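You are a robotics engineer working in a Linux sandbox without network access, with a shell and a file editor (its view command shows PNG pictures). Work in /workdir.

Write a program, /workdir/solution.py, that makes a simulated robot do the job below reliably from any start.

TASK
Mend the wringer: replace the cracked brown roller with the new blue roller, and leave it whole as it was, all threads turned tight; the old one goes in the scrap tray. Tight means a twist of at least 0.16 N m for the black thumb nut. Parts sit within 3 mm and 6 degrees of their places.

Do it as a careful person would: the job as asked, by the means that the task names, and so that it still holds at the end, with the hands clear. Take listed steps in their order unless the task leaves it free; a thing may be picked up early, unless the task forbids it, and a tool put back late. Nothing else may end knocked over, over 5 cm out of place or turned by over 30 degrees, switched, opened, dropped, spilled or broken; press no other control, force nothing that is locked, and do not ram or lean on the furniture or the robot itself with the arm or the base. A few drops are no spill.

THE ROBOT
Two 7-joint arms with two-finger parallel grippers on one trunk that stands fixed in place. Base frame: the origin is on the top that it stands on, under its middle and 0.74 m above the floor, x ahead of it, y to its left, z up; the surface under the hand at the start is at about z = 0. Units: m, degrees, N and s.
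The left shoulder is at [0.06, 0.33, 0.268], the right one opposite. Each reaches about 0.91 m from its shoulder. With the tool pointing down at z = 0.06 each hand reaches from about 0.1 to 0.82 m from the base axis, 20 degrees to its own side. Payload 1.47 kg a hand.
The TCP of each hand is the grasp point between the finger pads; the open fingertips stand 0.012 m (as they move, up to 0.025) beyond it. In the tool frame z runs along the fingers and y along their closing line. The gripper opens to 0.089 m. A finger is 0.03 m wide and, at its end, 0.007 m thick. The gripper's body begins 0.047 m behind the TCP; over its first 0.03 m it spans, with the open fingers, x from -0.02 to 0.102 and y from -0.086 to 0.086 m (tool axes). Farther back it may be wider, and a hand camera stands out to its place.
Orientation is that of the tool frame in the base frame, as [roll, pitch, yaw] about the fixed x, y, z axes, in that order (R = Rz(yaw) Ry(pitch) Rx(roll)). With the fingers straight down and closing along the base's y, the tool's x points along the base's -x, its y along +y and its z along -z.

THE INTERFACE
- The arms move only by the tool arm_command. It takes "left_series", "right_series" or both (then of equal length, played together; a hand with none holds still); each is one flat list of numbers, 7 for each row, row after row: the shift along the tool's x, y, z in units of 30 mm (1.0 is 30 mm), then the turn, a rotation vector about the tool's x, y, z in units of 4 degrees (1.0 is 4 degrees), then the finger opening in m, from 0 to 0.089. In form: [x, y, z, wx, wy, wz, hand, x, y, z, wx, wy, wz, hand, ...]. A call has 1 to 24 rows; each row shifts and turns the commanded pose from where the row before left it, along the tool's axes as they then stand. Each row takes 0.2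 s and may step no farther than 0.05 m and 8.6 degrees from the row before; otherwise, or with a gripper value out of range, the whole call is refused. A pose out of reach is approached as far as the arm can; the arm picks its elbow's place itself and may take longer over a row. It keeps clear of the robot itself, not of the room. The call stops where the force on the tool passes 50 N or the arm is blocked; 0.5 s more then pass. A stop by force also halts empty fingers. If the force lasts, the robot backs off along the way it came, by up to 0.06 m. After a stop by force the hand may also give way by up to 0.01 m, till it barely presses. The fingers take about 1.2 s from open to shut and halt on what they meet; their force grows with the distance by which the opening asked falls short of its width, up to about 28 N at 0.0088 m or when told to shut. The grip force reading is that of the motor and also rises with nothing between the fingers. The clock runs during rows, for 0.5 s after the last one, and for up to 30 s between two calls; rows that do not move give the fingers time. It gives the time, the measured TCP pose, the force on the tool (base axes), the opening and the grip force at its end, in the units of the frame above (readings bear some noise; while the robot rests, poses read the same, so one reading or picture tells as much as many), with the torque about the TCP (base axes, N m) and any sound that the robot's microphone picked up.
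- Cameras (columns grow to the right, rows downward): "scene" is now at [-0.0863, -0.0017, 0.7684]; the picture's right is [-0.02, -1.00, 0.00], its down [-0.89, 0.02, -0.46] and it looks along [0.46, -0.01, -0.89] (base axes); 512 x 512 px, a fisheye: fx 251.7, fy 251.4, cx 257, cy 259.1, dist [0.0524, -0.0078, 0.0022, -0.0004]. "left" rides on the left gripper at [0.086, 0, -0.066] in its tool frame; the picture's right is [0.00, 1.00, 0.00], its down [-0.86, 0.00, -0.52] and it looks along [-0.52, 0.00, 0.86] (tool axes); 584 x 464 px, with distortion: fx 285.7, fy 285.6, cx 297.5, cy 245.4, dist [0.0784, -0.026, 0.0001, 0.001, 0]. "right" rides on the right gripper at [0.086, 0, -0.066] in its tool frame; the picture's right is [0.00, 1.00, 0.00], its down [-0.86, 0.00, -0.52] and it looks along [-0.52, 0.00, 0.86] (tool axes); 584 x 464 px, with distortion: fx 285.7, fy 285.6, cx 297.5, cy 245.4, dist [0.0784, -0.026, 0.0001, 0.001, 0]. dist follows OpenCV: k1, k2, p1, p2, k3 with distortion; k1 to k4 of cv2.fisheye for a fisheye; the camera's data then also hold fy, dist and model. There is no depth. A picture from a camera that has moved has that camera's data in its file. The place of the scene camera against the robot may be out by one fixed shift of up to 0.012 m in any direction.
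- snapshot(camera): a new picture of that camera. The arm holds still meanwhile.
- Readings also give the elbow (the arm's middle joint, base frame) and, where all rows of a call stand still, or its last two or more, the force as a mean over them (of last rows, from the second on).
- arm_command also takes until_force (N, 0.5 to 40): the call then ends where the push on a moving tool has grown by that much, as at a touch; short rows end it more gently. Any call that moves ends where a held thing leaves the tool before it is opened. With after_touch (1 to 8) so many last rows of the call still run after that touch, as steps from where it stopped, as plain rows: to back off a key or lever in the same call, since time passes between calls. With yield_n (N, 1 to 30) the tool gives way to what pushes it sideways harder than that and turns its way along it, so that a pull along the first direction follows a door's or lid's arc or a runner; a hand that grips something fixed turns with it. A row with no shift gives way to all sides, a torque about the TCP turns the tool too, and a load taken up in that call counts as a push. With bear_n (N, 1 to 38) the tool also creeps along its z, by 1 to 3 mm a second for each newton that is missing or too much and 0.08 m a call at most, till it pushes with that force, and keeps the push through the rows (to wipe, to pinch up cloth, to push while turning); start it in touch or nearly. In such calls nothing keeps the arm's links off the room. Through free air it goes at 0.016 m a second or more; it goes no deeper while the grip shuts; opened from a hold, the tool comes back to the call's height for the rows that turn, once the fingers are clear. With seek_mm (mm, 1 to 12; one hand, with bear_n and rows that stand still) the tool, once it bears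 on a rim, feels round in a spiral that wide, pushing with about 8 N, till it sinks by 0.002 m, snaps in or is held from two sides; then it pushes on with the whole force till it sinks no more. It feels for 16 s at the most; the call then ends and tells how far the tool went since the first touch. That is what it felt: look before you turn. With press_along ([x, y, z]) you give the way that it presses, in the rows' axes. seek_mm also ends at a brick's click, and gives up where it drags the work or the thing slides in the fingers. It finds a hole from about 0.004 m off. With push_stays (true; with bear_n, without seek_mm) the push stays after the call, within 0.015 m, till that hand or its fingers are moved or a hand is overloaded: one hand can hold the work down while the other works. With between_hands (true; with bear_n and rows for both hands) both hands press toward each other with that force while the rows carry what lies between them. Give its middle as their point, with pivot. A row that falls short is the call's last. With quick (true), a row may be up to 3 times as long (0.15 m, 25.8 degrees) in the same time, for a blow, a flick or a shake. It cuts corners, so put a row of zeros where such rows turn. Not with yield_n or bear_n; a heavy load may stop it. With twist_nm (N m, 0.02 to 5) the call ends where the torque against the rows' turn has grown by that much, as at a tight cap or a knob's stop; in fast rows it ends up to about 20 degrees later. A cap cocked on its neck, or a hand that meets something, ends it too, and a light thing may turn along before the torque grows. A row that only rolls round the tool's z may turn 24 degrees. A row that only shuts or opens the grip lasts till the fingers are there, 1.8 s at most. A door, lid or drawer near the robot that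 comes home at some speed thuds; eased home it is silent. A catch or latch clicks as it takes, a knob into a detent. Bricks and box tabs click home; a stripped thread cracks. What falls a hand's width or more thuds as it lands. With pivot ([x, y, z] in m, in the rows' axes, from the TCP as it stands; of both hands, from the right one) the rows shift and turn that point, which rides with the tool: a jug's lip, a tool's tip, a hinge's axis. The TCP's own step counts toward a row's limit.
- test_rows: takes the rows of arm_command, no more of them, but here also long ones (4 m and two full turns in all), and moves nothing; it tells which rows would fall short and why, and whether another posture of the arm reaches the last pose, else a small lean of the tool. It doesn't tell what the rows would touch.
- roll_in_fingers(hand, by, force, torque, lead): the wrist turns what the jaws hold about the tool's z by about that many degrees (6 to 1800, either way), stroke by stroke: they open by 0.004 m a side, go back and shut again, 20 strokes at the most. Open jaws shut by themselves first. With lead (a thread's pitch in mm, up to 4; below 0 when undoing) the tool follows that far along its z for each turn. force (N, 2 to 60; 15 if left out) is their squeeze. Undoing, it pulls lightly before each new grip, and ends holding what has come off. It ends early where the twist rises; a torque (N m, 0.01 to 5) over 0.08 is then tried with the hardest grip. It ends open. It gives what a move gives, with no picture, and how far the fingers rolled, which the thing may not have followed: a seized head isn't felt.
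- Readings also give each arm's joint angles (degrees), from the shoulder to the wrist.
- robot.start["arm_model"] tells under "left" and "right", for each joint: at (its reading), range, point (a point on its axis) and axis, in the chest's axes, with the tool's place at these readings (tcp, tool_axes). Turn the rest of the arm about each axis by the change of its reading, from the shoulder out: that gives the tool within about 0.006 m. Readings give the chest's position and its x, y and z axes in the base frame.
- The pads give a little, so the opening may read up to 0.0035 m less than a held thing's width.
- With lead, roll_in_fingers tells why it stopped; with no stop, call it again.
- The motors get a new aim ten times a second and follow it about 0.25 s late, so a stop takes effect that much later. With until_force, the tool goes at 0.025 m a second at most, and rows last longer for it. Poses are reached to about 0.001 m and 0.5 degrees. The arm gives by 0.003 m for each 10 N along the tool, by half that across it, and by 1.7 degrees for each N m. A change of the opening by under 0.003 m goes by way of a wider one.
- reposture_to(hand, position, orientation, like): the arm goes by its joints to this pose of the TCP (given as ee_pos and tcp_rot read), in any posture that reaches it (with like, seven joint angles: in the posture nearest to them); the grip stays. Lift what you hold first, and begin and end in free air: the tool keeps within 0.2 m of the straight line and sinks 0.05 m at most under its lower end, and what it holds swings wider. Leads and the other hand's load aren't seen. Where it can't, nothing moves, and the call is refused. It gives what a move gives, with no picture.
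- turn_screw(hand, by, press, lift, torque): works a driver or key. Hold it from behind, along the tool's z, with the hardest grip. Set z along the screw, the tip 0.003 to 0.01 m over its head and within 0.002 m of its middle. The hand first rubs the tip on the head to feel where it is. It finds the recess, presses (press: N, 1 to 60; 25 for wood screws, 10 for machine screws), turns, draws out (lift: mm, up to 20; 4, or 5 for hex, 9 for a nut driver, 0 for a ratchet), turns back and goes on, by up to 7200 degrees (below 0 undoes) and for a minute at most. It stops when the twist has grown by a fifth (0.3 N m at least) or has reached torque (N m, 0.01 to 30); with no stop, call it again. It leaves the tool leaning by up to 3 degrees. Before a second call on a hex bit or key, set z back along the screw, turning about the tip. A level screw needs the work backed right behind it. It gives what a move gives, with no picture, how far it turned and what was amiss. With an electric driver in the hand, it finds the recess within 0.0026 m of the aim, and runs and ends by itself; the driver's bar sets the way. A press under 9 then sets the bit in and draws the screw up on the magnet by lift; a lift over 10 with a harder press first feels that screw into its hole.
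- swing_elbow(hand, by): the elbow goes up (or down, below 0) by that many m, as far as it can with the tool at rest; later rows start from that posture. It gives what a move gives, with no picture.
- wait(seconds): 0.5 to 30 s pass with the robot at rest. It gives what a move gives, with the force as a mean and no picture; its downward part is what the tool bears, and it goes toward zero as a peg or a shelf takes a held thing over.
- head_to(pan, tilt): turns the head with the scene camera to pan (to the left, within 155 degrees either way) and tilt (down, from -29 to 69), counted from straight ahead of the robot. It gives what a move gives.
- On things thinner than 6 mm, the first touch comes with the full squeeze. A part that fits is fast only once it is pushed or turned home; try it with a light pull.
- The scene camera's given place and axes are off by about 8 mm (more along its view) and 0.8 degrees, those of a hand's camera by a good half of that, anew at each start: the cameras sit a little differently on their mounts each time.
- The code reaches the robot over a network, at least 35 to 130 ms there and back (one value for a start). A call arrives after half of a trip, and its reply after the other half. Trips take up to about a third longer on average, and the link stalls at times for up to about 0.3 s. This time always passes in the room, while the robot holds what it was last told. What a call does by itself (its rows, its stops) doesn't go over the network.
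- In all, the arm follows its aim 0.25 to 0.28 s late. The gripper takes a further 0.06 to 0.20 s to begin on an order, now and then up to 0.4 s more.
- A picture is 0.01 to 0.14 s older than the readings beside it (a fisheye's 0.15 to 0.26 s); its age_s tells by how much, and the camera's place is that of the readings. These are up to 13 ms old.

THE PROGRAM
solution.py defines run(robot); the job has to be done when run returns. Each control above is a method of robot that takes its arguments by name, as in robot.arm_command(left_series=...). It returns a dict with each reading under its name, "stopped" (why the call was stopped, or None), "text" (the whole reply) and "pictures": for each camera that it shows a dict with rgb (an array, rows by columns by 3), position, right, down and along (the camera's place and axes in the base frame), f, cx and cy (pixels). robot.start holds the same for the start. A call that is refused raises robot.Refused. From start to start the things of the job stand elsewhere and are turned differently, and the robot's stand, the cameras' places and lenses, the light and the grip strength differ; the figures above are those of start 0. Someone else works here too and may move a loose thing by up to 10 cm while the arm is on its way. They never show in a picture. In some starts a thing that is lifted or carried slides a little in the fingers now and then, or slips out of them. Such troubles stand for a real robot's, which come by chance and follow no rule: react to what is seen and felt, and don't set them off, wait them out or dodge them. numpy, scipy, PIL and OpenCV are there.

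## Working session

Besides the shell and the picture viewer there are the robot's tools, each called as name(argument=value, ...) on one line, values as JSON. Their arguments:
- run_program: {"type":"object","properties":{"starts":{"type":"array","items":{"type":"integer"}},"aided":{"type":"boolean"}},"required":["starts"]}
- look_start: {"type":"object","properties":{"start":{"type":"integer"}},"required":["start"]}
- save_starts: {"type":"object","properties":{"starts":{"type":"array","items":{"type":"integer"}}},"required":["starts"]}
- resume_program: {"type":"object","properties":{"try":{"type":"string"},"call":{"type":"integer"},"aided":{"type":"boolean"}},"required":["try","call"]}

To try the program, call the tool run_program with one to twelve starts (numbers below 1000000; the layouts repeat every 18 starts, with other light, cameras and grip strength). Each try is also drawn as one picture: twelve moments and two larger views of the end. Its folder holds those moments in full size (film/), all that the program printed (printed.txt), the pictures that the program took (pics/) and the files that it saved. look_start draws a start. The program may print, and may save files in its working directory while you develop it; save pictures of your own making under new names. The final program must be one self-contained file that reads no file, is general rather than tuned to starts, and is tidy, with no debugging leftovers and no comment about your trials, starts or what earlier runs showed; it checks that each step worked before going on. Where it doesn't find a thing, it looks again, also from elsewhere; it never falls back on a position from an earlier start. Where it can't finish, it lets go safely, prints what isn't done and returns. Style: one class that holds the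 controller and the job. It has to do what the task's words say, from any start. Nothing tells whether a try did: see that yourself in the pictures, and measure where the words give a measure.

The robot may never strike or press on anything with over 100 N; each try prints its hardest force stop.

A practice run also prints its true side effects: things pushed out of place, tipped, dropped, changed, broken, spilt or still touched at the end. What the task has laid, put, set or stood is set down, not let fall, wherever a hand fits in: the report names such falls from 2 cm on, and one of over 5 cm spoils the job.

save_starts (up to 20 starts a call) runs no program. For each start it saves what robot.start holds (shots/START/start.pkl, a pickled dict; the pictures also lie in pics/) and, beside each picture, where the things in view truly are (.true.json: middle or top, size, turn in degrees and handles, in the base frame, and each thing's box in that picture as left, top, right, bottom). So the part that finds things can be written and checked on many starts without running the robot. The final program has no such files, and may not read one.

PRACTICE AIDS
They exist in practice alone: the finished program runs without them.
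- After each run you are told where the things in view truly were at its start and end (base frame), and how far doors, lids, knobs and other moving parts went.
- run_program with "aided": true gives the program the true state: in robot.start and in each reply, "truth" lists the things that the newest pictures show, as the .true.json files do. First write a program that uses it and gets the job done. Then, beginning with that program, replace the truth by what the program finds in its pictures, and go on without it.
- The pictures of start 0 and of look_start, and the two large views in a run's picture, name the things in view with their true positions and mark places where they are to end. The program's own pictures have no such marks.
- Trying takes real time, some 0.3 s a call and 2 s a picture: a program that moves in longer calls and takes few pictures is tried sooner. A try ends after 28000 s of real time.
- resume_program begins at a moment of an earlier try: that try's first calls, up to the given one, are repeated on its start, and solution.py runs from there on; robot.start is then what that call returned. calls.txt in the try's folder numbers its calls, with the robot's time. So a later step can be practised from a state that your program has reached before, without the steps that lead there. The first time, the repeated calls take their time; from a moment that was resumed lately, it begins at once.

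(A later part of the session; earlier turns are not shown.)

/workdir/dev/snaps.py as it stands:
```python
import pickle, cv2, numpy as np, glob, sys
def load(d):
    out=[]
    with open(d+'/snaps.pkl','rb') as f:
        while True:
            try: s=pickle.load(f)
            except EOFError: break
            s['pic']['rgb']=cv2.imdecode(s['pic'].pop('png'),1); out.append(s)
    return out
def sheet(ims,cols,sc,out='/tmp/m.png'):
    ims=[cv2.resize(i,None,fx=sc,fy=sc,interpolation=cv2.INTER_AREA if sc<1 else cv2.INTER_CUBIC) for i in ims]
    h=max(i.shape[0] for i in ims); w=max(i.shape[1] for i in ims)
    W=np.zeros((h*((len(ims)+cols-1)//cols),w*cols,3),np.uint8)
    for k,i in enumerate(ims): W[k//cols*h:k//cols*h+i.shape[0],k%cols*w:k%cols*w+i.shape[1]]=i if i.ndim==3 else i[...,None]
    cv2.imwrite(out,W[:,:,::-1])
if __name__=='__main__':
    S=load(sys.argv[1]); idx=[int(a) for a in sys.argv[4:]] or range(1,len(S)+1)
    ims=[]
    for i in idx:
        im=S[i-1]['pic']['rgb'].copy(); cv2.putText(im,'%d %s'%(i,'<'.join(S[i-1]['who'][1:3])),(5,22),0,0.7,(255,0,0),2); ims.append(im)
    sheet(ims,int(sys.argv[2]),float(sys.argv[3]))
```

View /tmp/m.png

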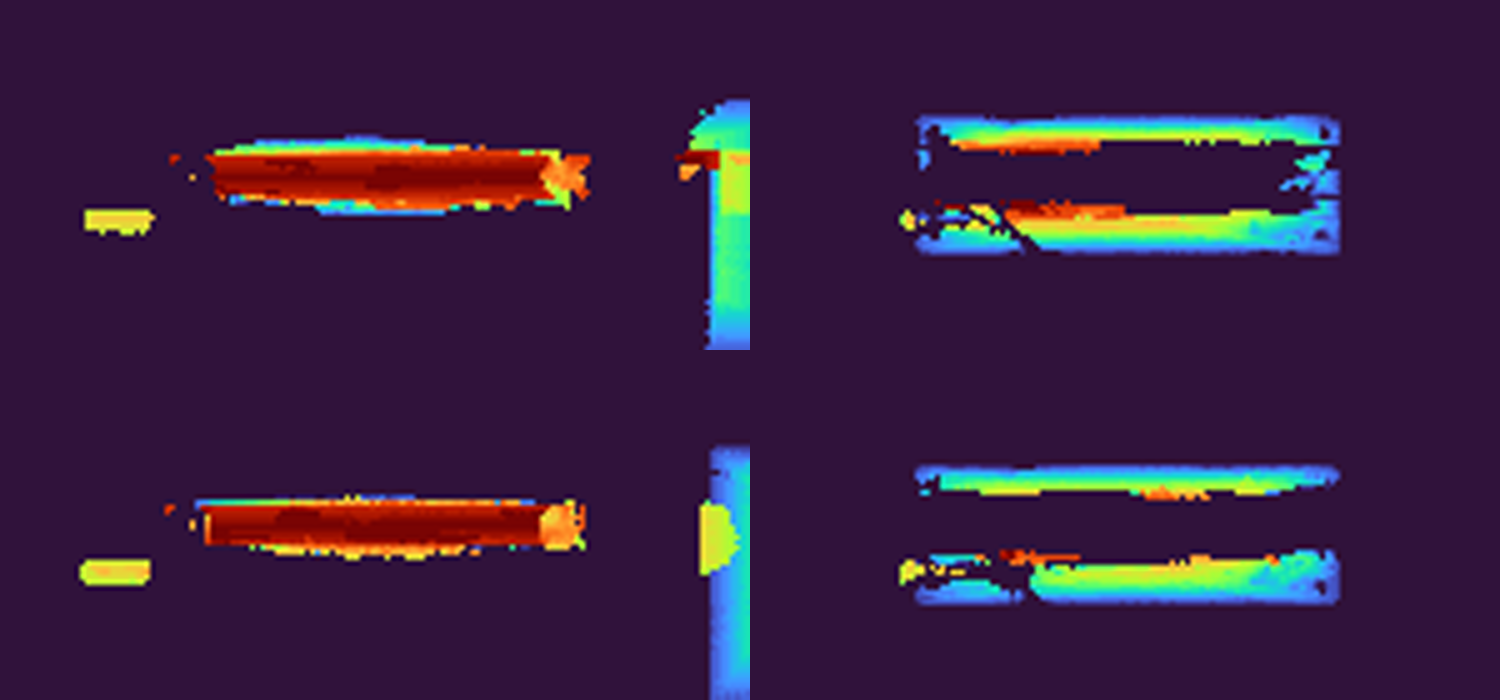

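```bash
cd /workdir; cat dev/p1.py dev/p1b.py
```

```text
"""Replaces the cracked roller of a table wringer with the new one."""
import itertools

import cv2
import numpy as np
from scipy.spatial.transform import Rotation

HANDS = ('left', 'right')
OPEN = 0.089


def shift(x=0.0, y=0.0, z=0.0):
    pose = np.eye(4)
    pose[:3, 3] = x, y, z
    return pose


def spin(vector):
    pose = np.eye(4)
    pose[:3, :3] = cv2.Rodrigues(np.asarray(vector, float))[0]
    return pose


def turn(axis, degrees):
    return spin(np.radians(degrees) * np.eye(3)['xyz'.index(axis)])


def turn_vector(pose):
    return Rotation.from_matrix(pose[:3, :3]).as_rotvec()


def placed(pose, points):
    return np.asarray(points, float) @ pose[:3, :3].T + pose[:3, 3]


def at_height(pose, z):
    return shift(z=z - pose[2, 3]) @ pose


def gap(a, b):
    """Distance (m) and angle (degrees) between two poses."""
    return np.linalg.norm(a[:3, 3] - b[:3, 3]), np.degrees(np.linalg.norm(turn_vector(inv(a) @ b)))


def bearing_of(vector):
    return np.degrees(np.arctan2(vector[1], vector[0]))


def wrap(degrees):
    return (degrees + 180) % 360 - 180


def downward(heading=0.0, lean=0.0, roll=0.0):
    """Tool pointing down, its camera toward `heading`; `lean` tips the fingers that way."""
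    return turn('z', heading) @ turn('x', 180 + roll) @ turn('y', lean)


def box(xs, ys, zs):
    return np.array(list(itertools.product(xs, ys, zs)), float)


def cylinder(radius, ends, axis='z', sides=32):
    angles = np.arange(sides) * 2 * np.pi / sides
    points = np.array([[radius * np.cos(a), radius * np.sin(a), e] for e in ends for a in angles])
    return np.roll(points, 1, axis=1) if axis == 'x' else points


def tip_reach(opening):
    """How far the fingertips stand beyond the TCP."""
    return np.sqrt(0.055 ** 2 - (opening / 2 - 0.009) ** 2) - 0.0299


def finger_solids(opening):
    tip, inner = tip_reach(opening), opening / 2
    sections = [(0.015, 0.008, tip - 0.02, tip), (0.016, 0.017, tip - 0.044, tip - 0.02),
                (0.02, 0.04, -0.06, tip - 0.044)]
    return [box((-half, half), (side * inner, side * (inner + thick)), (back, front))
            for side in (1, -1) for half, thick, back, front in sections]


inv = np.linalg.inv

# Sizes of the parts (m). A part's frame stands under its middle, x along the wringer's axis.
ROD_SPAN, CHEEK_SPAN = 0.15, 0.105
NUT = [cylinder(0.0152, (0.006, 0.017)), cylinder(0.0095, (0.0, 0.006))]
BAR = [box((-0.168, 0.168), (-0.017, 0.017), (0.0, 0.02))]
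RUBBER = cylinder(0.02, (-0.0717, 0.0717), 'x') + [0, 0, 0.02]
SHAFT = cylinder(0.009, (-0.118, 0.118), 'x') + [0, 0, 0.02]
FLANGES = [box(xs, (-0.012, 0.012), (0.0, 0.028)) for xs in ((-0.012, -0.008), (0.008, 0.012))]
SPRING = cylinder(0.009, (0.028, 0.058))
TRAY = [box((-0.14, 0.14), (-0.055, 0.055), (0.0, 0.03))]


def patch(length, width, z, x=0.0):
    return box((x - length / 2, x + length / 2), (-width / 2, width / 2), (z,))


# What each thing looks like from above: (colour, flat region, weight).
PATTERNS = {
    'wringer': [('wood', patch(0.25, 0.024, 0.186), 0.3), ('green', patch(0.32, 0.09, 0.01), 0.3),
                ('dark', patch(0.02, 0.02, 0.2, ROD_SPAN), 0.2), ('dark', patch(0.02, 0.02, 0.2, -ROD_SPAN), 0.2)],
    'tray': [('grey', patch(0.27, 0.1, 0.015), 2.2), ('grey', patch(0.33, 0.16, 0.015), -2.2)],
    'roller': [('blue', patch(0.15, 0.04, 0.02), 1.0)],
    'bar': [('wood', patch(0.336, 0.034, 0.015), 1.7), ('wood', patch(0.36, 0.08, 0.015), -1.7)],
    'bearing': [('gold', patch(0.026, 0.026, 0.02), 2.0)],
    'nut': [('dark', patch(0.024, 0.024, 0.012), 1.3), ('dark', patch(0.06, 0.06, 0.012), -1.3)],
}

# Solids whose outline is fitted, solids that may hide it, and the mix of redness, blueness and
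# brightness in which the thing stands out.
OUTLINES = {
    'nut': (NUT, [], (0.0, 2.0, -0.5)),
    'bar': (BAR, [], (3.0, -1.0, 0.6)),
    'roller': ([RUBBER], [], (-1.0, 1.0, 0.0)),
    'bearing': (FLANGES, [SPRING], (1.0, -1.5, 0.0)),
    'tray': (TRAY, [], (0.0, 2.0, -0.5)),
}


def tones(rgb):
    """Redness, blueness and brightness of each pixel against the table top's."""
    logs = np.log(cv2.GaussianBlur(rgb.astype(np.float32), (0, 0), 0.9) + 10)
    image = np.dstack([logs[..., 0] - logs[..., 1], logs[..., 2] - logs[..., 1], logs[..., 1]])
    pixels, table = image[::3, ::3].reshape(-1, 3), np.array([0.06, -0.24, 5.1], np.float32)
    for reach in (0.09, 0.06, 0.04):
        near = (np.abs(pixels[:, :2] - table[:2]) < [reach, 1.5 * reach]).all(1) & (pixels[:, 2] > 4.5)
        if near.mean() > 0.03:
            table = np.median(pixels[near], axis=0)
    return image - table


def colour_mask(image, colour):
    red, blue, light = image[..., 0], image[..., 1], image[..., 2]
    redder, bluer = red + 0.13 * light, blue - 0.2 * light
    neutral = (bluer > 0.08) & (blue > 0.02) & (blue < 0.33) & (red > -0.18) & (red < 0.08)
    return {
        'table': lambda: (np.abs(redder) < 0.04) & (np.abs(bluer) < 0.06) & (light > -1.0),
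        'wood': lambda: (redder > 0.06) & (bluer < -0.02) & (light > -1.0),
        'gold': lambda: (bluer < -0.3) & (red > 0.05) & (red - blue > 0.55),
        'green': lambda: (red < -0.2) & (blue < 0.2),
        'blue': lambda: (red < -0.25) & (blue > 0.33),
        'grey': lambda: neutral,
        'dark': lambda: neutral & (light < -0.35),
        'white': lambda: neutral & (light > -0.35),
    }[colour]()


def project(view, camera, points):
    """Pixels of points as `camera` sees them; NaN outside the lens's field."""
    x, y, z = np.moveaxis(placed(inv(camera), points), -1, 0)
    k, radius = view['dist'], np.hypot(x, y) + 1e-12
    off_axis = np.arctan2(radius, z)
    if view['model'] == 'fisheye':
        scale = off_axis * np.polyval([*k[3::-1], 1], off_axis ** 2) / radius
        u, v = x * scale, y * scale
    else:
        x, y = (np.tan(np.minimum(off_axis, 1.0)) * value / radius for value in (x, y))
        square = x * x + y * y
        scale = np.polyval([k[4], k[1], k[0], 1], square)
        u = x * scale + 2 * k[2] * x * y + k[3] * (square + 2 * x * x)
        v = y * scale + 2 * k[3] * x * y + k[2] * (square + 2 * y * y)
    pixels = np.stack([view['cx'] + view['f'] * u, view['cy'] + view['fy'] * v], -1)
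    return np.where((off_axis < 1.1)[..., None], pixels, np.nan)


def look_up(image, pixels):
    """Image values at an array (rows x columns x 2) of pixels; 0 outside."""
    pixels = np.nan_to_num(pixels, nan=-9.0).astype(np.float32)
    return cv2.remap(image.astype(np.float32), pixels, None, cv2.INTER_LINEAR)


def fill_hull(image, points, value):
    hull = cv2.convexHull(np.round(points * 16).astype(np.int32))
    return cv2.fillConvexPoly(image, hull, float(value), shift=4)


def grid(origin, cell, shape, z):
    """Points of a level grid whose columns run along x and rows along y."""
    rows, columns = np.indices(shape)
    return np.dstack([origin[0] + cell * columns, origin[1] + cell * rows, np.full(shape, z)])
```

```bash
cd /workdir; cat dev/p2.py dev/p3.py; cat dev/hook.py dev/off.py dev/s1.py
```

```text
class WringerRepair:
    def __init__(self, robot):
        self.robot = robot
        self.state = robot.start
        self.opening = dict.fromkeys(HANDS, OPEN)
        self.mount = {camera: np.eye(4) for camera in HANDS + ('scene',)}
        self.calibrated = set()
        self.arms = {hand: self.read_arm(hand) for hand in HANDS}

    # ---- kinematics

    def read_arm(self, hand):
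        model, chest = self.robot.start['arm_model'][hand], self.robot.start['chest position']
        axes = np.array(model['axis']) / np.linalg.norm(model['axis'], axis=1)[:, None]
        tool = shift(*np.add(model['tcp'], chest))
        tool[:3, :3] = Rotation.from_matrix(np.transpose(model['tool_axes'])).as_matrix()
        return dict(axes=axes, points=np.add(model['point'], chest), at=np.array(model['at']),
                    range=np.array(model['range']), tool=tool, sense=np.sign(axes[0, 2]))

    def forward(self, hand, joints):
        arm, frame, points, axes = self.arms[hand], np.eye(4), [], []
        for axis, point, angle in zip(arm['axes'], arm['points'], np.radians(joints - arm['at'])):
            points.append(placed(frame, point))
            axes.append(frame[:3, :3] @ axis)
            joint = spin(axis * angle)
            joint[:3, 3] = point - joint[:3, :3] @ point
            frame = frame @ joint
        return frame @ arm['tool'], np.array(points), np.array(axes)

    def solve(self, hand, pose):
        """Joint angles of the elbow-up posture for a tool pose, or None."""
        arm, azimuth = self.arms[hand], self.azimuth(hand, pose[:3, 3] - 0.25 * pose[:3, 2])
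        roll = wrap(azimuth - bearing_of(pose[:3, 1]) - 90)
        joints = np.array([arm['sense'] * azimuth, -10, 0, 120, 0, 70, arm['sense'] * roll])
        lowest, highest = (arm['range'] + [3, -3]).T
        for step in range(30):
            tool, points, axes = self.forward(hand, joints)
            error = np.r_[pose[:3, 3] - tool[:3, 3], 0.3 * turn_vector(pose @ inv(tool))]
            if np.linalg.norm(error) < 3e-4:
                return joints
            jacobian = np.vstack([np.cross(axes, tool[:3, 3] - points).T, 0.3 * axes.T])
            if step < 15:
                jacobian[:, 2] = 0
            else:
                jacobian[:, (joints <= lowest) | (joints >= highest)] = 0
            change = jacobian.T @ np.linalg.solve(jacobian @ jacobian.T + 1e-4 * np.eye(6), error)
            joints = joints + np.degrees(change) * min(1, 0.4 / np.abs(change).max())
            joints[6] = wrap(joints[6])
            joints = np.clip(joints, lowest, highest)
        return None

    def shoulder(self, hand):
        return self.arms[hand]['points'][0, :2]

    def azimuth(self, hand, point):
        return bearing_of(point[:2] - self.shoulder(hand))

    def around_shoulder(self, hand, outward, radius, z, lean):
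        """A pose at an azimuth counted from straight ahead toward the hand's own side."""
        heading = outward * np.sign(self.shoulder(hand)[1])
        return shift(*self.shoulder(hand), z) @ turn('z', heading) @ shift(radius) @ downward(0, lean)

    # ---- motion

    def tool(self, hand):
        pose = shift(*self.state[hand + '_ee_pos'])
        pose[:3, :3] = Rotation.from_euler('xyz', self.state[hand + '_tcp_rot'], degrees=True).as_matrix()
        return pose

    def width(self, hand):
        return self.state[hand + '_grip_width']

    def rows(self, hand, poses, step, angle):
        rows, start = [], self.tool(hand)
        for pose in poses:
            distance, degrees = gap(start, pose)
            count = max(1, int(np.ceil(max(distance / step, degrees / angle))))
            change = inv(start) @ pose
            rotation = turn_vector(change) / count
            for i in range(count):
                along = placed(spin(-rotation * i), change[:3, 3] / count)
                rows.append([*along / 0.03, *np.degrees(rotation) / 4, self.opening[hand]])
            start = pose
        return rows

    def send(self, hand, rows, **options):
        """Plays rows; returns why they were stopped, or None."""
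        for i in range(0, len(rows), 24):
            series = {hand + '_series': np.ravel(rows[i:i + 24]).tolist()}
            self.state = self.robot.arm_command(**series, **options)
            if self.state['stopped']:
                return self.state['stopped']
        return None

    def move(self, hand, *poses, step=0.03, angle=7.0, **options):
        return self.send(hand, self.rows(hand, poses, step, angle), **options)

    def settle(self, hand, pose, tolerance=0.0006):
        for _ in range(4):
            distance, degrees = gap(self.tool(hand), pose)
            if distance < tolerance and degrees < 0.4:
                break
            self.move(hand, pose)
        return gap(self.tool(hand), pose)[0] < 0.003

    def grip(self, hand, opening):
        self.opening[hand] = opening
        self.send(hand, [[0, 0, 0, 0, 0, 0, opening]])

    def swing(self, hand, pose):
        """Takes an empty hand to a high pose by its joints, in the elbow-up posture."""
        joints = self.solve(hand, pose)
        if joints is None:
            return False
        angles = Rotation.from_matrix(pose[:3, :3]).as_euler('xyz', degrees=True)
        try:
            self.state = self.robot.reposture_to(hand=hand, position=pose[:3, 3].tolist(),
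                                                 orientation=angles.tolist(), like=joints.tolist())
        except self.robot.Refused:
            return False
        return gap(self.tool(hand), pose)[0] < 0.01

    # ---- vision

    def look(self, camera):
        picture = self.robot.snapshot(camera=camera)['pictures'][camera]
        view = dict(picture, camera=camera, stated=np.eye(4), fingers=[])
        view['stated'][:3] = np.transpose([view['right'], view['down'], view['along'], view['position']])
        view['tones'] = tones(view['rgb'])
        if camera in HANDS:
            view['fingers'] = [placed(self.tool(camera), solid) for solid in finger_solids(self.width(camera))]
        return view

    def eye(self, view):
        return view['stated'] @ self.mount[view['camera']]

    def unhidden(self, view, solids=()):
        """Mask of the pixels that neither the fingers nor the given solids cover."""
        covered = np.zeros(view['rgb'].shape[:2], np.uint8)
        for solid in [*view['fingers'], *solids]:
            between = np.concatenate([solid, (solid[:, None] + solid[::3]).reshape(-1, 3) / 2])
            pixels = project(view, self.eye(view), between)
            pixels = pixels[np.isfinite(pixels[:, 0])]
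            if len(pixels) > 2:
                fill_hull(covered, pixels, 1)
        margin = 3 if view['camera'] in self.calibrated else 16
        return cv2.dilate(covered, np.ones((2 * margin + 1,) * 2, np.uint8)) == 0

    def votes(self, views, colour, points):
        """For a grid of points: how many views show the colour there, and how many show the place."""
        shown, seen = 0.0, 0.0
        for view in views:
            pixels, clear = project(view, self.eye(view), points), self.unhidden(view)
            shown = shown + look_up(colour_mask(view['tones'], colour) & clear, pixels)
            seen = seen + look_up(clear, pixels)
        return shown, seen

    def match(self, views, kind, centre, reach, cell=0.004, avoid=()):
        """The best level placement of a thing's pattern within `reach` of `centre`, and its score."""
        pattern = PATTERNS[kind]
        half = int(max(np.linalg.norm(region[:, :2], axis=1).max() for _, region, _ in pattern) / cell) + 1
        size = 2 * (int(reach / cell) + half) + 1
        places = grid(np.subtract(centre[:2], cell * (size // 2)), cell, (size, size), 0.0)
        layers = []
        for colour, region, _ in pattern:
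            shown, seen = self.votes(views, colour, places + [0, 0, region[0, 2]])
            layers.append(np.minimum(shown / np.maximum(0.7 * seen, 1.0), 1.0).astype(np.float32))
        allowed = np.linalg.norm(places[..., :2] - centre[:2], axis=2) <= reach
        for point in avoid:
            allowed &= np.linalg.norm(places[..., :2] - point[:2], axis=2) > 0.025
        best, best_score = None, -np.inf
        for yaw in range(0, 180, 3) if half * cell > 0.05 else (0,):
            score = np.where(allowed, 0.0, -9.0)
            for layer, (_, region, weight) in zip(layers, pattern):
                kernel = np.zeros((2 * half + 1,) * 2, np.float32)
                fill_hull(kernel, placed(turn('z', yaw), region)[:, :2] / cell + half, 1)
                score += cv2.filter2D(layer, -1, kernel * (weight / kernel.sum()))
            if score.max() > best_score:
                best_score = score.max()
                best = shift(*places.reshape(-1, 3)[score.argmax()]) @ turn('z', yaw)
        return best, best_score

    def outline(self, view, solids, pose):
        """Points on the solids' silhouette (in their own frame) with its outward normals in the picture."""
        eye, points, normals, hulls = self.eye(view), [], [], []
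        flats = []
        for solid in solids:
            seen = placed(inv(eye) @ pose, solid)
            flats.append((seen[:, :2] / np.maximum(seen[:, 2:], 0.004)).astype(np.float32))
            hulls.append(cv2.convexHull(flats[-1], returnPoints=False)[:, 0])
        for index, (solid, hull) in enumerate(zip(solids, hulls)):
            others = [flats[j][hulls[j]] for j in range(len(solids)) if j != index]
            for a, b in zip(solid[hull], solid[np.roll(hull, -1)]):
                count = int(np.clip(np.linalg.norm(b - a) / 0.002, 1, 30))
                for point in a + np.outer((np.arange(count) + 0.5) / count, b - a):
                    seen = placed(inv(eye) @ pose, point)
                    flat = tuple(seen[:2] / max(seen[2], 0.004))
                    if all(cv2.pointPolygonTest(other, flat, False) < 0 for other in others):
                        points.append(point)
                        normals.append(point + 0.01 * (b - a))
        points, ahead = np.array(points), np.array(normals)
        along = project(view, eye, placed(pose, ahead)) - project(view, eye, placed(pose, points))
        return points, along[:, ::-1] * [1, -1] / np.linalg.norm(along, axis=1)[:, None]

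    def edges(self, view, kind, pose, reach):
        """Outline points, their normals, the pixels of the edges found across them, and weights."""
        solids, hiding, mix = OUTLINES[kind]
        points, normals = self.outline(view, solids, pose)
        pixels = project(view, self.eye(view), placed(pose, points))
        steps = np.arange(-reach - 2.0, reach + 2.1, 0.5)
        lines = pixels[:, None] + steps[:, None] * normals[:, None]
        profile = look_up(view['tones'] @ np.float32(mix), lines)
        clear = look_up(self.unhidden(view, [placed(pose, solid) for solid in hiding]), lines) > 0.99
        fall = (profile[:, :-8] + profile[:, 2:-6] - profile[:, 6:-2] - profile[:, 8:]) / 2
        fall = np.where(clear[:, :-8] & clear[:, 8:], np.maximum(fall, 0), 0)
        steps = steps[4:-4]
        peak = np.argmax(fall * (1 - 0.4 * np.abs(steps) / reach), axis=1)
        near = fall ** 4 * (np.abs(steps - steps[peak, None]) <= 2) + 1e-12
        found = pixels + normals * ((near @ steps) / near.sum(1))[:, None]
        weights = np.clip(fall.max(1) / 0.3, 0, 1) ** 2
        usable = clear[:, len(clear[0]) // 2 - 4] & clear[:, len(clear[0]) // 2 + 4]
        return points[usable], normals[usable], found[usable], weights[usable]

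    def fit(self, views, kind, pose, slack, reaches=(12, 8, 5, 3, 3), mount_slack=None):
        """Fits a thing's outline to the edges in the views.

        `slack` tells how far the pose may shift (m) and turn (degrees) about its own axes; with
        `mount_slack` the camera's mount is fitted along. Returns the pose and the share of the
        outline that lies on an edge."""
        def changed(frame, change):
            return frame @ shift(*change[:3]) @ spin(np.radians(change[3:6]))

        camera = views[0]['camera']
        scales = np.r_[slack, np.zeros(6) if mount_slack is None else mount_slack, 1.0]
        free, state = np.flatnonzero(scales), np.zeros(13)
        start, mount, support = pose, self.mount[camera], 0.0
        for reach in reaches:
            found = [self.edges(view, kind, pose, reach) for view in views]
            weights = np.concatenate([edges[3] for edges in found])
            if len(weights) < 8:
                return pose, 0.0

            def misfit(values):
                change = values * scales
                thing, fixing = changed(start, change[:6]), changed(mount, change[6:12])
                return np.nan_to_num(np.concatenate([
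                    np.sum((project(view, view['stated'] @ fixing, placed(thing, points)) - pixels) * normals, 1)
                    for view, (points, normals, pixels, _) in zip(views, found)]) + change[12])

            residuals = misfit(state)
            slopes = np.transpose([(misfit(state + 0.01 * np.eye(13)[i]) - residuals) / 0.01 for i in free])
            step = np.zeros(len(free))
            for spread in np.geomspace(reach, 0.25 * reach, 6):
                trust = 0.3 * weights / (1 + ((residuals + slopes @ step) / spread) ** 2) ** 2
                step = -np.linalg.solve(slopes.T @ (trust[:, None] * slopes) + np.eye(len(free)),
                                        slopes.T @ (trust * residuals) + state[free])
            state[free] += step
            pose = changed(start, (state * scales)[:6])
            self.mount[camera] = changed(mount, (state * scales)[6:12])
            support = np.mean(weights * (np.abs(misfit(state) - state[12] / 2) < 1.5))
        return pose, support


import pickle as _pickle, time as _time
_LOG = open('log.txt', 'w')
def log(*a):
    print(*a, file=_LOG, flush=True)
class _Spy:
    def __init__(s, robot):
        s._r = robot; s.start = robot.start; s.Refused = robot.Refused; s.n = 0; s.meta = []; s.truth = None; s.last = robot.start
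        _pickle.dump(robot.start, open('start.pkl', 'wb'))
    def __getattr__(s, name):
        import sys
        def call(**kw):
            f = sys._getframe(1); who = []
            while f and len(who) < 4 and f.f_code.co_name != 'run':
                if f.f_code.co_name not in ('send', 'move', '<lambda>', '<genexpr>', '<listcomp>'): who.append(f.f_code.co_name)
                f = f.f_back
            try: r = getattr(s._r, name)(**kw)
            except s.Refused as e:
                log('REFUSED', name, who, str(e)[:200]); raise
            h = kw.get('hand') or kw.get('camera') or ('left' if 'left_series' in kw else 'right')
            if 'left_ee_pos' in r: s.last = r
            if name == 'snapshot':
                s.n += 1; s.truth = r.get('truth')
                pic = dict(r['pictures'][h]); pic['png'] = cv2.imencode('.png', pic.pop('rgb'))[1]
                with open('snaps.pkl', 'ab') as out:
                    _pickle.dump(dict(n=s.n, who=who, camera=h, pic=pic, state=dict({k: v for k, v in s.last.items() if k not in ('pictures', 'text', 'arm_model')}, truth=s.truth)), out)
                log('  snap', s.n, h, '<'.join(who))
            elif name == 'test_rows':
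                log('  test', '<'.join(who[:2]), r['text'][:150].replace('\n', ' '))
            elif h in ('left', 'right'):
                log('%6.1f' % r['time'], h[0], '<'.join(who[:3]), r[h + '_ee_pos'], r[h + '_tcp_rot'], 'F', r[h + '_contact_force'], 'T', r[h + '_ft_torque'], 'w', r[h + '_grip_width'], r[h + '_finger_force'],
                    np.round(r[h + '_joint angles']).astype(int).tolist(), (r['stopped'] or '')[20:70], r.get('sound', ''))
            return r
        return call
import sys, os, time, glob, pickle
sys.path.insert(0,'/workdir/dev')
from snaps import load, sheet
src=''.join(open('/workdir/dev/%s.py'%n).read() for n in ('p1','p1b','p2','p3','p4','p5') if os.path.exists('/workdir/dev/%s.py'%n))
exec(compile(src,'main','exec'))
class Fake:
    class Refused(Exception): pass
    def __init__(s,d): s.start=pickle.load(open(d+'/start.pkl','rb')); s.S=load(d); s.i=0
    def snapshot(s,camera): x=s.S[s.i]; return dict(x['state'],pictures={x['camera']:x['pic']})
def opened(d):
    r=Fake(d); w=WringerRepair(r)
    def view(n):
        r.i=n-1; w.state=r.S[n-1]['state']; v=w.look(r.S[n-1]['camera']); v['truth']=r.S[n-1]['state'].get('truth'); v['who']=r.S[n-1]['who']; v['tool']=w.tool(v['camera']) if v['camera']!='scene' else None; return v
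    return w,view,r
def truths(r,name):
    return [t for s in [r.start]+[x['state'] for x in r.S] for t in s.get('truth') or [] if t['name']==name]
def draw(w,v,kind,pose,size=None,sc=3):
    im=v['rgb'].copy(); im[~w.unhidden(v)]//=2; im[~w.unhidden(v),0]+=40
    p,n,f,wt=w.edges(v,kind,pose,3); px=project(v,w.eye(v),placed(pose,p))
    im=cv2.resize(im,None,fx=sc,fy=sc,interpolation=cv2.INTER_CUBIC)
    for a,b,c in zip(px,f,wt):
        cv2.circle(im,tuple(np.round((a+.5)*sc-.5).astype(int)),1,(255,0,0),-1)
        if c>.3: cv2.circle(im,tuple(np.round((b+.5)*sc-.5).astype(int)),1,(0,255,0),-1)
    if size:
        c=np.nan_to_num(project(v,w.eye(v),placed(pose,OUTLINES[kind][0][0].mean(0))),nan=200)
        im=cv2.getRectSubPix(im,(size*sc,size*sc),tuple(c*sc))
    return im
def fmt(T): return np.round(T[:3,3]*1000,1).tolist(), round(bearing_of(T[:3,0]),1)
def run(robot):
    robot = _Spy(robot); w = WringerRepair(robot)
    def snap(c): return robot.snapshot(camera=c)
    for h in HANDS: log(w.swing(h, w.around_shoulder(h, 40, 0.28, 0.42, 20)))
    w.state = robot.head_to(pan=0, tilt=60)
    snap('scene')
    for h in ('right', 'left'):
        for az, r in ((-10, 0.33), (-50, 0.33), (95, 0.25), (40, 0.28)):
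            log(w.swing(h, w.around_shoulder(h, az, r, 0.42, 20))); snap(h)
    h = 'left'
    nuts = [np.array(t['centre']) for t in robot.start['truth'] if t['name'] == 'black thumb nut']
    c = [t for t in robot.start['truth'] if t['name'] == 'pressure bar'][0]['centre']
    nuts = [np.array([c[0], c[1] + s * .15, 0.2]) for s in (1, -1)]
    n = nuts[1]; az = w.azimuth(h, n)
    w.swing(h, shift(*n) @ shift(z=0.15) @ downward(az - 135))
    for hd, lean, d in ((-135, 0, 0.05), (-45, 25, 0.05), (45, 0, 0.05), (135, 25, 0.05), (135, 0, 0.13), (45, 25, 0.13), (-45, 0, 0.13), (-135, 25, 0.13)):
        w.move(h, shift(*n) @ downward(az + hd, lean) @ shift(z=-d)); snap(h)
    w.move(h, at_height(w.tool(h), 0.35))
    n = nuts[0]; az = w.azimuth(h, n)
    w.swing(h, shift(*n) @ shift(z=0.15) @ downward(az - 135))
    for hd, lean, d in ((-135, 0, 0.05), (-45, 0, 0.05), (45, 25, 0.05), (135, 0, 0.05)):
        w.move(h, shift(*n) @ downward(az + hd, lean) @ shift(z=-d)); snap(h)
    for g in (0.06, 0.04, 0.0):
        w.move(h, at_height(w.tool(h), 0.33)); w.grip(h, g); snap(h)
```

```bash
cd /workdir; cat dev/base2.py dev/e7.py; ls runs | tr '\n' ' '
```

```text
LOG = open('log.txt', 'w')
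def log(*a):
    print(*a, file=LOG, flush=True)
class C(B):
    def __init__(s, robot):
        super().__init__(robot)
        s.A = {h: Arm(robot.start['arm_model'][h], np.array(robot.start['chest position'])) for h in ('left','right')}
    def st(s, h, tag):
        r = s.last
        log(tag, r['time'], r[h+'_ee_pos'], r[h+'_tcp_rot'], 'F', r.get(h+'_mean force', r[h+'_contact_force']), 'T', r[h+'_ft_torque'], 'w', r[h+'_grip_width'], r[h+'_finger_force'], np.round(r[h+'_joint angles']).astype(int).tolist(), (r['stopped'] or '')[:70], r.get('sound',''))
    def cmd(s, h, rows, **kw):
        for i in range(0, len(rows), 24):
            s.last = s.r.arm_command(**{h + '_series': [float(v) for r in rows[i:i + 24] for v in r]}, **kw)
            if s.last['stopped']:
                if 'as much as was asked' not in s.last['stopped'] and 'twist_nm' not in kw:
                    s.st(h, 'STOP'); raise RuntimeError(s.last['stopped'])
                break
        return s.last
    def move(s, h, p, R=None, g=None, step=0.045, ang=8.0, tag='move', **kw):
        p = np.array(p, float)
        if R is None: R = s.pose(h)[1]
        if g is not None: s.grip[h] = g
        s.cmd(h, s.rows(h, p, R, s.grip[h], step, ang), **kw)
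        s.st(h, tag)
    def fine(s, h, p, R, tol=0.0007):
        for i in range(4):
            q, Q = s.pose(h)
            if np.linalg.norm(q - p) < tol and Rot.from_matrix(Q.T @ R).magnitude() < 0.006: break
            s.move(h, p, R, tag='fine')
    def setgrip(s, h, g):
        s.grip[h] = g
        s.cmd(h, [[0] * 6 + [g]]); s.st(h, 'grip%.3f' % g)
    def rep(s, h, p, R):
        q = s.A[h].ik(np.array(p), R)
        s.last = s.r.reposture_to(hand=h, position=[float(v) for v in p], orientation=[float(v) for v in Rot.from_matrix(R).as_euler('xyz',degrees=True)], like=[float(v) for v in q])
        s.st(h, 'rep')
    def roll(s, deg, dz, g):
        n = int(np.ceil(abs(deg)/23.9))
        return [[0,0,dz/n/0.03,0,0,deg/n/4,g]]*n
    def tr(s, cam='scene', keys=('nut','bar','spring','bearing','roller')):
        log('TRUTH', [(t['name'][-7:], t['centre'], t['yaw'], t['tilt']) for t in s.r.snapshot(camera=cam)['truth'] if any(k in t['name'] for k in keys)])
    def radial(s, h, p):
        d = np.array(p) - s.A[h].pt[0]
        return rz(np.degrees(np.arctan2(d[1], d[0]))) @ OUT
    def unscrew(s, h, c):
        c = np.array([c[0], c[1], 0.2145]); R0 = s.radial(h, c)
        s.grip[h] = 0.05
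        s.rep(h, c + [0, 0, 0.07], R0 @ rz(60))
        s.move(h, c, R0 @ rz(60), step=0.02)
        for a in (60, 150):
            R = R0 @ rz(a)
            if a == 150: s.cmd(h, [[0]*6+[0.045]] + s.roll(90, 0, 0.045))
            s.setgrip(h, 0.02)
            p, Q = s.pose(h); c += Q[:, 1] * (Q[:, 1] @ (p + Q[:,2]*0.018 - c + [0,0,0.018])); c[2] = 0.2145
            log('centre', c)
        Ra = R0 @ rz(150); Rb = R0 @ rz(-150)
        s.setgrip(h, 0.042)
        for k in range(12):
            s.fine(h, c, Ra, 0.001)
            s.grip[h] = 0.02
            s.cmd(h, [[0]*6+[0.02]] + s.roll(-300, -0.00104, 0.02)); s.st(h, 'turned')
            c[2] += 0.00104
            if k >= 4:
                z0 = s.pose(h)[0][2]
                s.cmd(h, [[0,0,-0.1,0,0,0,0.02]]*2+[[0]*6+[0.02]]*2); s.st(h, 'pull')
                if s.pose(h)[0][2] - z0 > 0.0035 and s.last[h+'_mean force'][2] > -3: break
                s.cmd(h, [[0,0,0.2,0,0,0,0.02]])
            s.grip[h] = 0.042
            s.cmd(h, [[0]*6+[0.042]] + s.roll(300, 0, 0.042)); s.st(h, 'back')
        s.move(h, c + [0, 0, 0.04], step=0.01)
        return c
    def put(s, h, p, R, g, z=0.3):
        p = np.array(p)
        s.move(h, [*s.pose(h)[0][:2], z])
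        s.rep(h, [p[0], p[1], z], R)
        s.move(h, p + [0, 0, 0.015], R)
        s.move(h, p - [0, 0, 0.01], R, step=0.004, until_force=2.5, tag='down')
        s.setgrip(h, g)
        s.move(h, [p[0], p[1], z], R)
def truth(b, h, key, near, cam=None):
    r = b.r.snapshot(camera=cam or h)
    c = [t for t in r['truth'] if key in t['name']]
    if not c: log('unseen', key); return None
    t = min(c, key=lambda t: np.linalg.norm(np.array(t['centre']) - near))
    p, R = b.pose(h)
    log('TRUTH', key, t['centre'], t['yaw'], t['tilt'], 'in tool', np.round(R.T @ (np.array(t['centre']) - p) * 1000, 1))
    return np.array(t['centre'])
def carry(b, h, p, R, key, z=0.27):
    b.move(h, [*b.pose(h)[0][:2], z])
    truth(b, h, key, b.pose(h)[0])
    b.rep(h, [p[0], p[1], z], R)
    if b.last['stopped']: raise RuntimeError(key + b.last['stopped'])
    truth(b, h, key, b.pose(h)[0])
def down(b, h, p, R, g, key, f=2.5, above=0.015, name=None):
    b.move(h, p + [0, 0, above], R)
    if np.linalg.norm(b.pose(h)[0] - p - [0,0,above]) > 0.008: raise RuntimeError('short')
    b.fine(h, p + [0, 0, above], R)
    if name: b.snap(h, name + '_pre')
    b.move(h, p - [0, 0, 0.006], R, step=0.004, until_force=f, tag='down')
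    q = b.pose(h)[0]
    truth(b, h, key, q)
    if g:
        b.setgrip(h, g)
        truth(b, h, key, q)
        b.move(h, q + [0, 0, 0.06], R)
        if name: b.snap(h, name + '_post')
    return q
def pick(b, h, p, R, g, z=0.27, sq=0.0):
    b.grip[h] = g
    b.move(h, [*b.pose(h)[0][:2], z])
    b.rep(h, [p[0], p[1], z], R)
    b.move(h, p + [0,0,0.04], R)
    b.move(h, p, R, step=0.01, until_force=8); b.fine(h, p, R)
    b.setgrip(h, sq)
    return b.pose(h)[0]
def screw(b, h, c):
    R0 = b.radial(h, c); Ra = R0 @ rz(-150)
    c = c.copy(); c[2] = b.pose(h)[0][2]
    for k in range(12):
        b.grip[h] = 0.02
        b.cmd(h, [[0]*6+[0.02]] + b.roll(300, 0.00104, 0.02), twist_nm=0.12); b.st(h, 'turned')
        if b.last['stopped']: break
        truth(b, h, 'nut', c)
        c[2] = max(0.2135, c[2] - 0.00104)
        b.grip[h] = 0.042
        b.cmd(h, [[0]*6+[0.042]] + b.roll(-300, 0, 0.042)); b.fine(h, c, Ra, 0.001)
    truth(b, h, 'nut', c)
    b.last = b.r.roll_in_fingers(hand=h, by=360, force=30, torque=0.25, lead=1.25); b.st(h, 'tight')
    log(b.last['text'].split('head pan')[-1]); log({k: v for k, v in b.last.items() if not k.startswith(('left', 'right', 'truth', 'pict', 'text', 'chest'))})
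    truth(b, h, 'nut', c)
    b.grip[h] = 0.05
    b.move(h, c + [0,0,0.06])
def run(robot):
    b = C(robot); h = 'left'
    c = [t for t in robot.start['truth'] if t['name']=='black thumb nut']
    c = np.mean([t['centre'] for t in c], 0) * [1,1,0]
    blue = [t for t in robot.start['truth'] if t['name']=='blue roller'][0]
    b.rep('right', [0.2,-0.62,0.35], rz(-65)@OUT)
    rods = []; nuts = []
    for i, sg in enumerate((1, -1)):
        rods.append(b.unscrew(h, c + [0,0.15*sg,0]))
        p = c + [0.02+0.08*i, 0.46, 0.027]; R = b.radial(h, p)
        carry(b, h, p, R, 'nut'); nuts.append((down(b, h, p, R, 0.05, 'nut', name='nutpark%d' % i), R))
    c = (rods[0] + rods[1]) / 2 * [1,1,0]
    Rb = rz(-90)@OUT
    pbar = pick(b, h, c + [0,0,0.192], Rb, 0.06)
    b.move(h, c+[0,0,0.225], Rb, step=0.005)
    p = c + [0.14,0,0.026]
    carry(b, h, p, Rb, 'bar', 0.25); qbar = down(b, h, p, Rb, 0.055, 'bar', name='barpark')
    Rl = OUT @ ry(32); bear = []
    for i, sg in enumerate((1, -1)):
        tip = c + [0, 0.105*sg, 0.123]
        Rl = DOWN @ ry(32)
        p = tip - Rl[:, 2] * 0.022
        pb = pick(b, h, p, Rl, 0.036)
        b.snap(h, 'beargrip%d' % i)
        b.move(h, pb + [0,0,0.04], Rl, step=0.005); b.snap(h, 'bearup%d' % i)
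        p = c + [0.05+0.08*i, 0.55, pb[2] - 0.108]; R = rz(90) @ Rl
        carry(b, h, p, R, 'bearing'); bear.append((pb, Rl, down(b, h, p, R, 0.04, 'bearing', name='bearpark%d' % i), R))
    for nm, p, R in [('a',[0.0,0.085,0.23],OUT),('b',[0.0,0.085,0.23],rz(-90)@OUT)]:
        b.grip[h] = 0.089
        b.move(h, [*b.pose(h)[0][:2], 0.27]); b.rep(h, c + p + [0,0,0.04], R); b.move(h, c + p, R); b.snap(h, 'slot' + nm)
    b.move(h, [*b.pose(h)[0][:2], 0.3]); b.rep(h, [0.25, 0.6, 0.3], rz(50) @ OUT)
    h = 'right'; Rr = rz(90) @ OUT
    pr = pick(b, h, c + [0,0,0.118], Rr, 0.06); b.snap(h, 'oldgrip')
    b.move(h, pr + [0,0,0.05], Rr, step=0.005); b.snap(h, 'oldup')
    p = c + [0.07, -0.35, 0.040]
    carry(b, h, p, OUT, 'cracked'); down(b, h, p, OUT, 0.055, 'cracked', name='tray')
    b.move(h, [*b.pose(h)[0][:2], 0.3]); b.rep(h, [0.2,-0.62,0.35], rz(-65)@OUT)
    h = 'left'
    b.grip[h] = 0.089
    b.rep(h, [blue['centre'][0], blue['centre'][1], 0.27], b.radial(h, blue['centre']))
    r = robot.snapshot(camera=h); t = [t for t in r['truth'] if t['name']=='blue roller']
    if t: blue = t[0]
    log(blue)
    yaw = blue['yaw']; az = np.degrees(np.arctan2(blue['centre'][1]-0.33, blue['centre'][0]-0.06))
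    yaw = az + (yaw - az + 90) % 180 - 90
    R = rz(yaw) @ OUT
    pick(b, h, np.array(blue['centre']) + [0,0,0.016], R, 0.056); b.snap(h, 'newgrip')
    p = c + [0,0,0.118]
    carry(b, h, p, Rb, 'blue'); down(b, h, p, Rb, 0.06, 'blue', f=5, above=0.045, name='new')
    for i, (pb, Rl, q, R) in enumerate(bear):
        q2 = pick(b, h, q, R, 0.04)
        carry(b, h, pb, Rl, 'bearing'); down(b, h, pb + Rl @ R.T @ (q2 - q), Rl, 0.036, 'bearing', f=4, above=0.04, name='bear%d' % i)
    q2 = pick(b, h, qbar, Rb, 0.055)
    carry(b, h, pbar, Rb, 'bar', 0.25); down(b, h, pbar + q2 - qbar, Rb, 0.06, 'bar', f=5, above=0.045, name='bar')
    for rod, (q, R) in zip(rods, nuts):
        q2 = pick(b, h, q, R, 0.05, sq=0.02)
        Ra = b.radial(h, rod) @ rz(-150)
        p = np.array([rod[0], rod[1], 0.221]) + Ra @ R.T @ (q2 - q) * [1,1,0]
        carry(b, h, p, Ra, 'nut'); down(b, h, p, Ra, None, 'nut', f=3, name='nuton')
        screw(b, h, rod)
    b.move(h, [*b.pose(h)[0][:2], 0.35])
    b.tr()
002_start3 003_start0 004_start0 005_start0 006_start1 006_start11 006_start2 006_start4 007_start3 008_start0 008_start13 008_start18 008_start3 008_start31 008_start36 008_start49 008_start54 009_start19 009_start20 009_start22 009_start23 009_start25 009_start26 009_start27 009_start28 009_start29 009_start30 009_start32 009_start33 
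```

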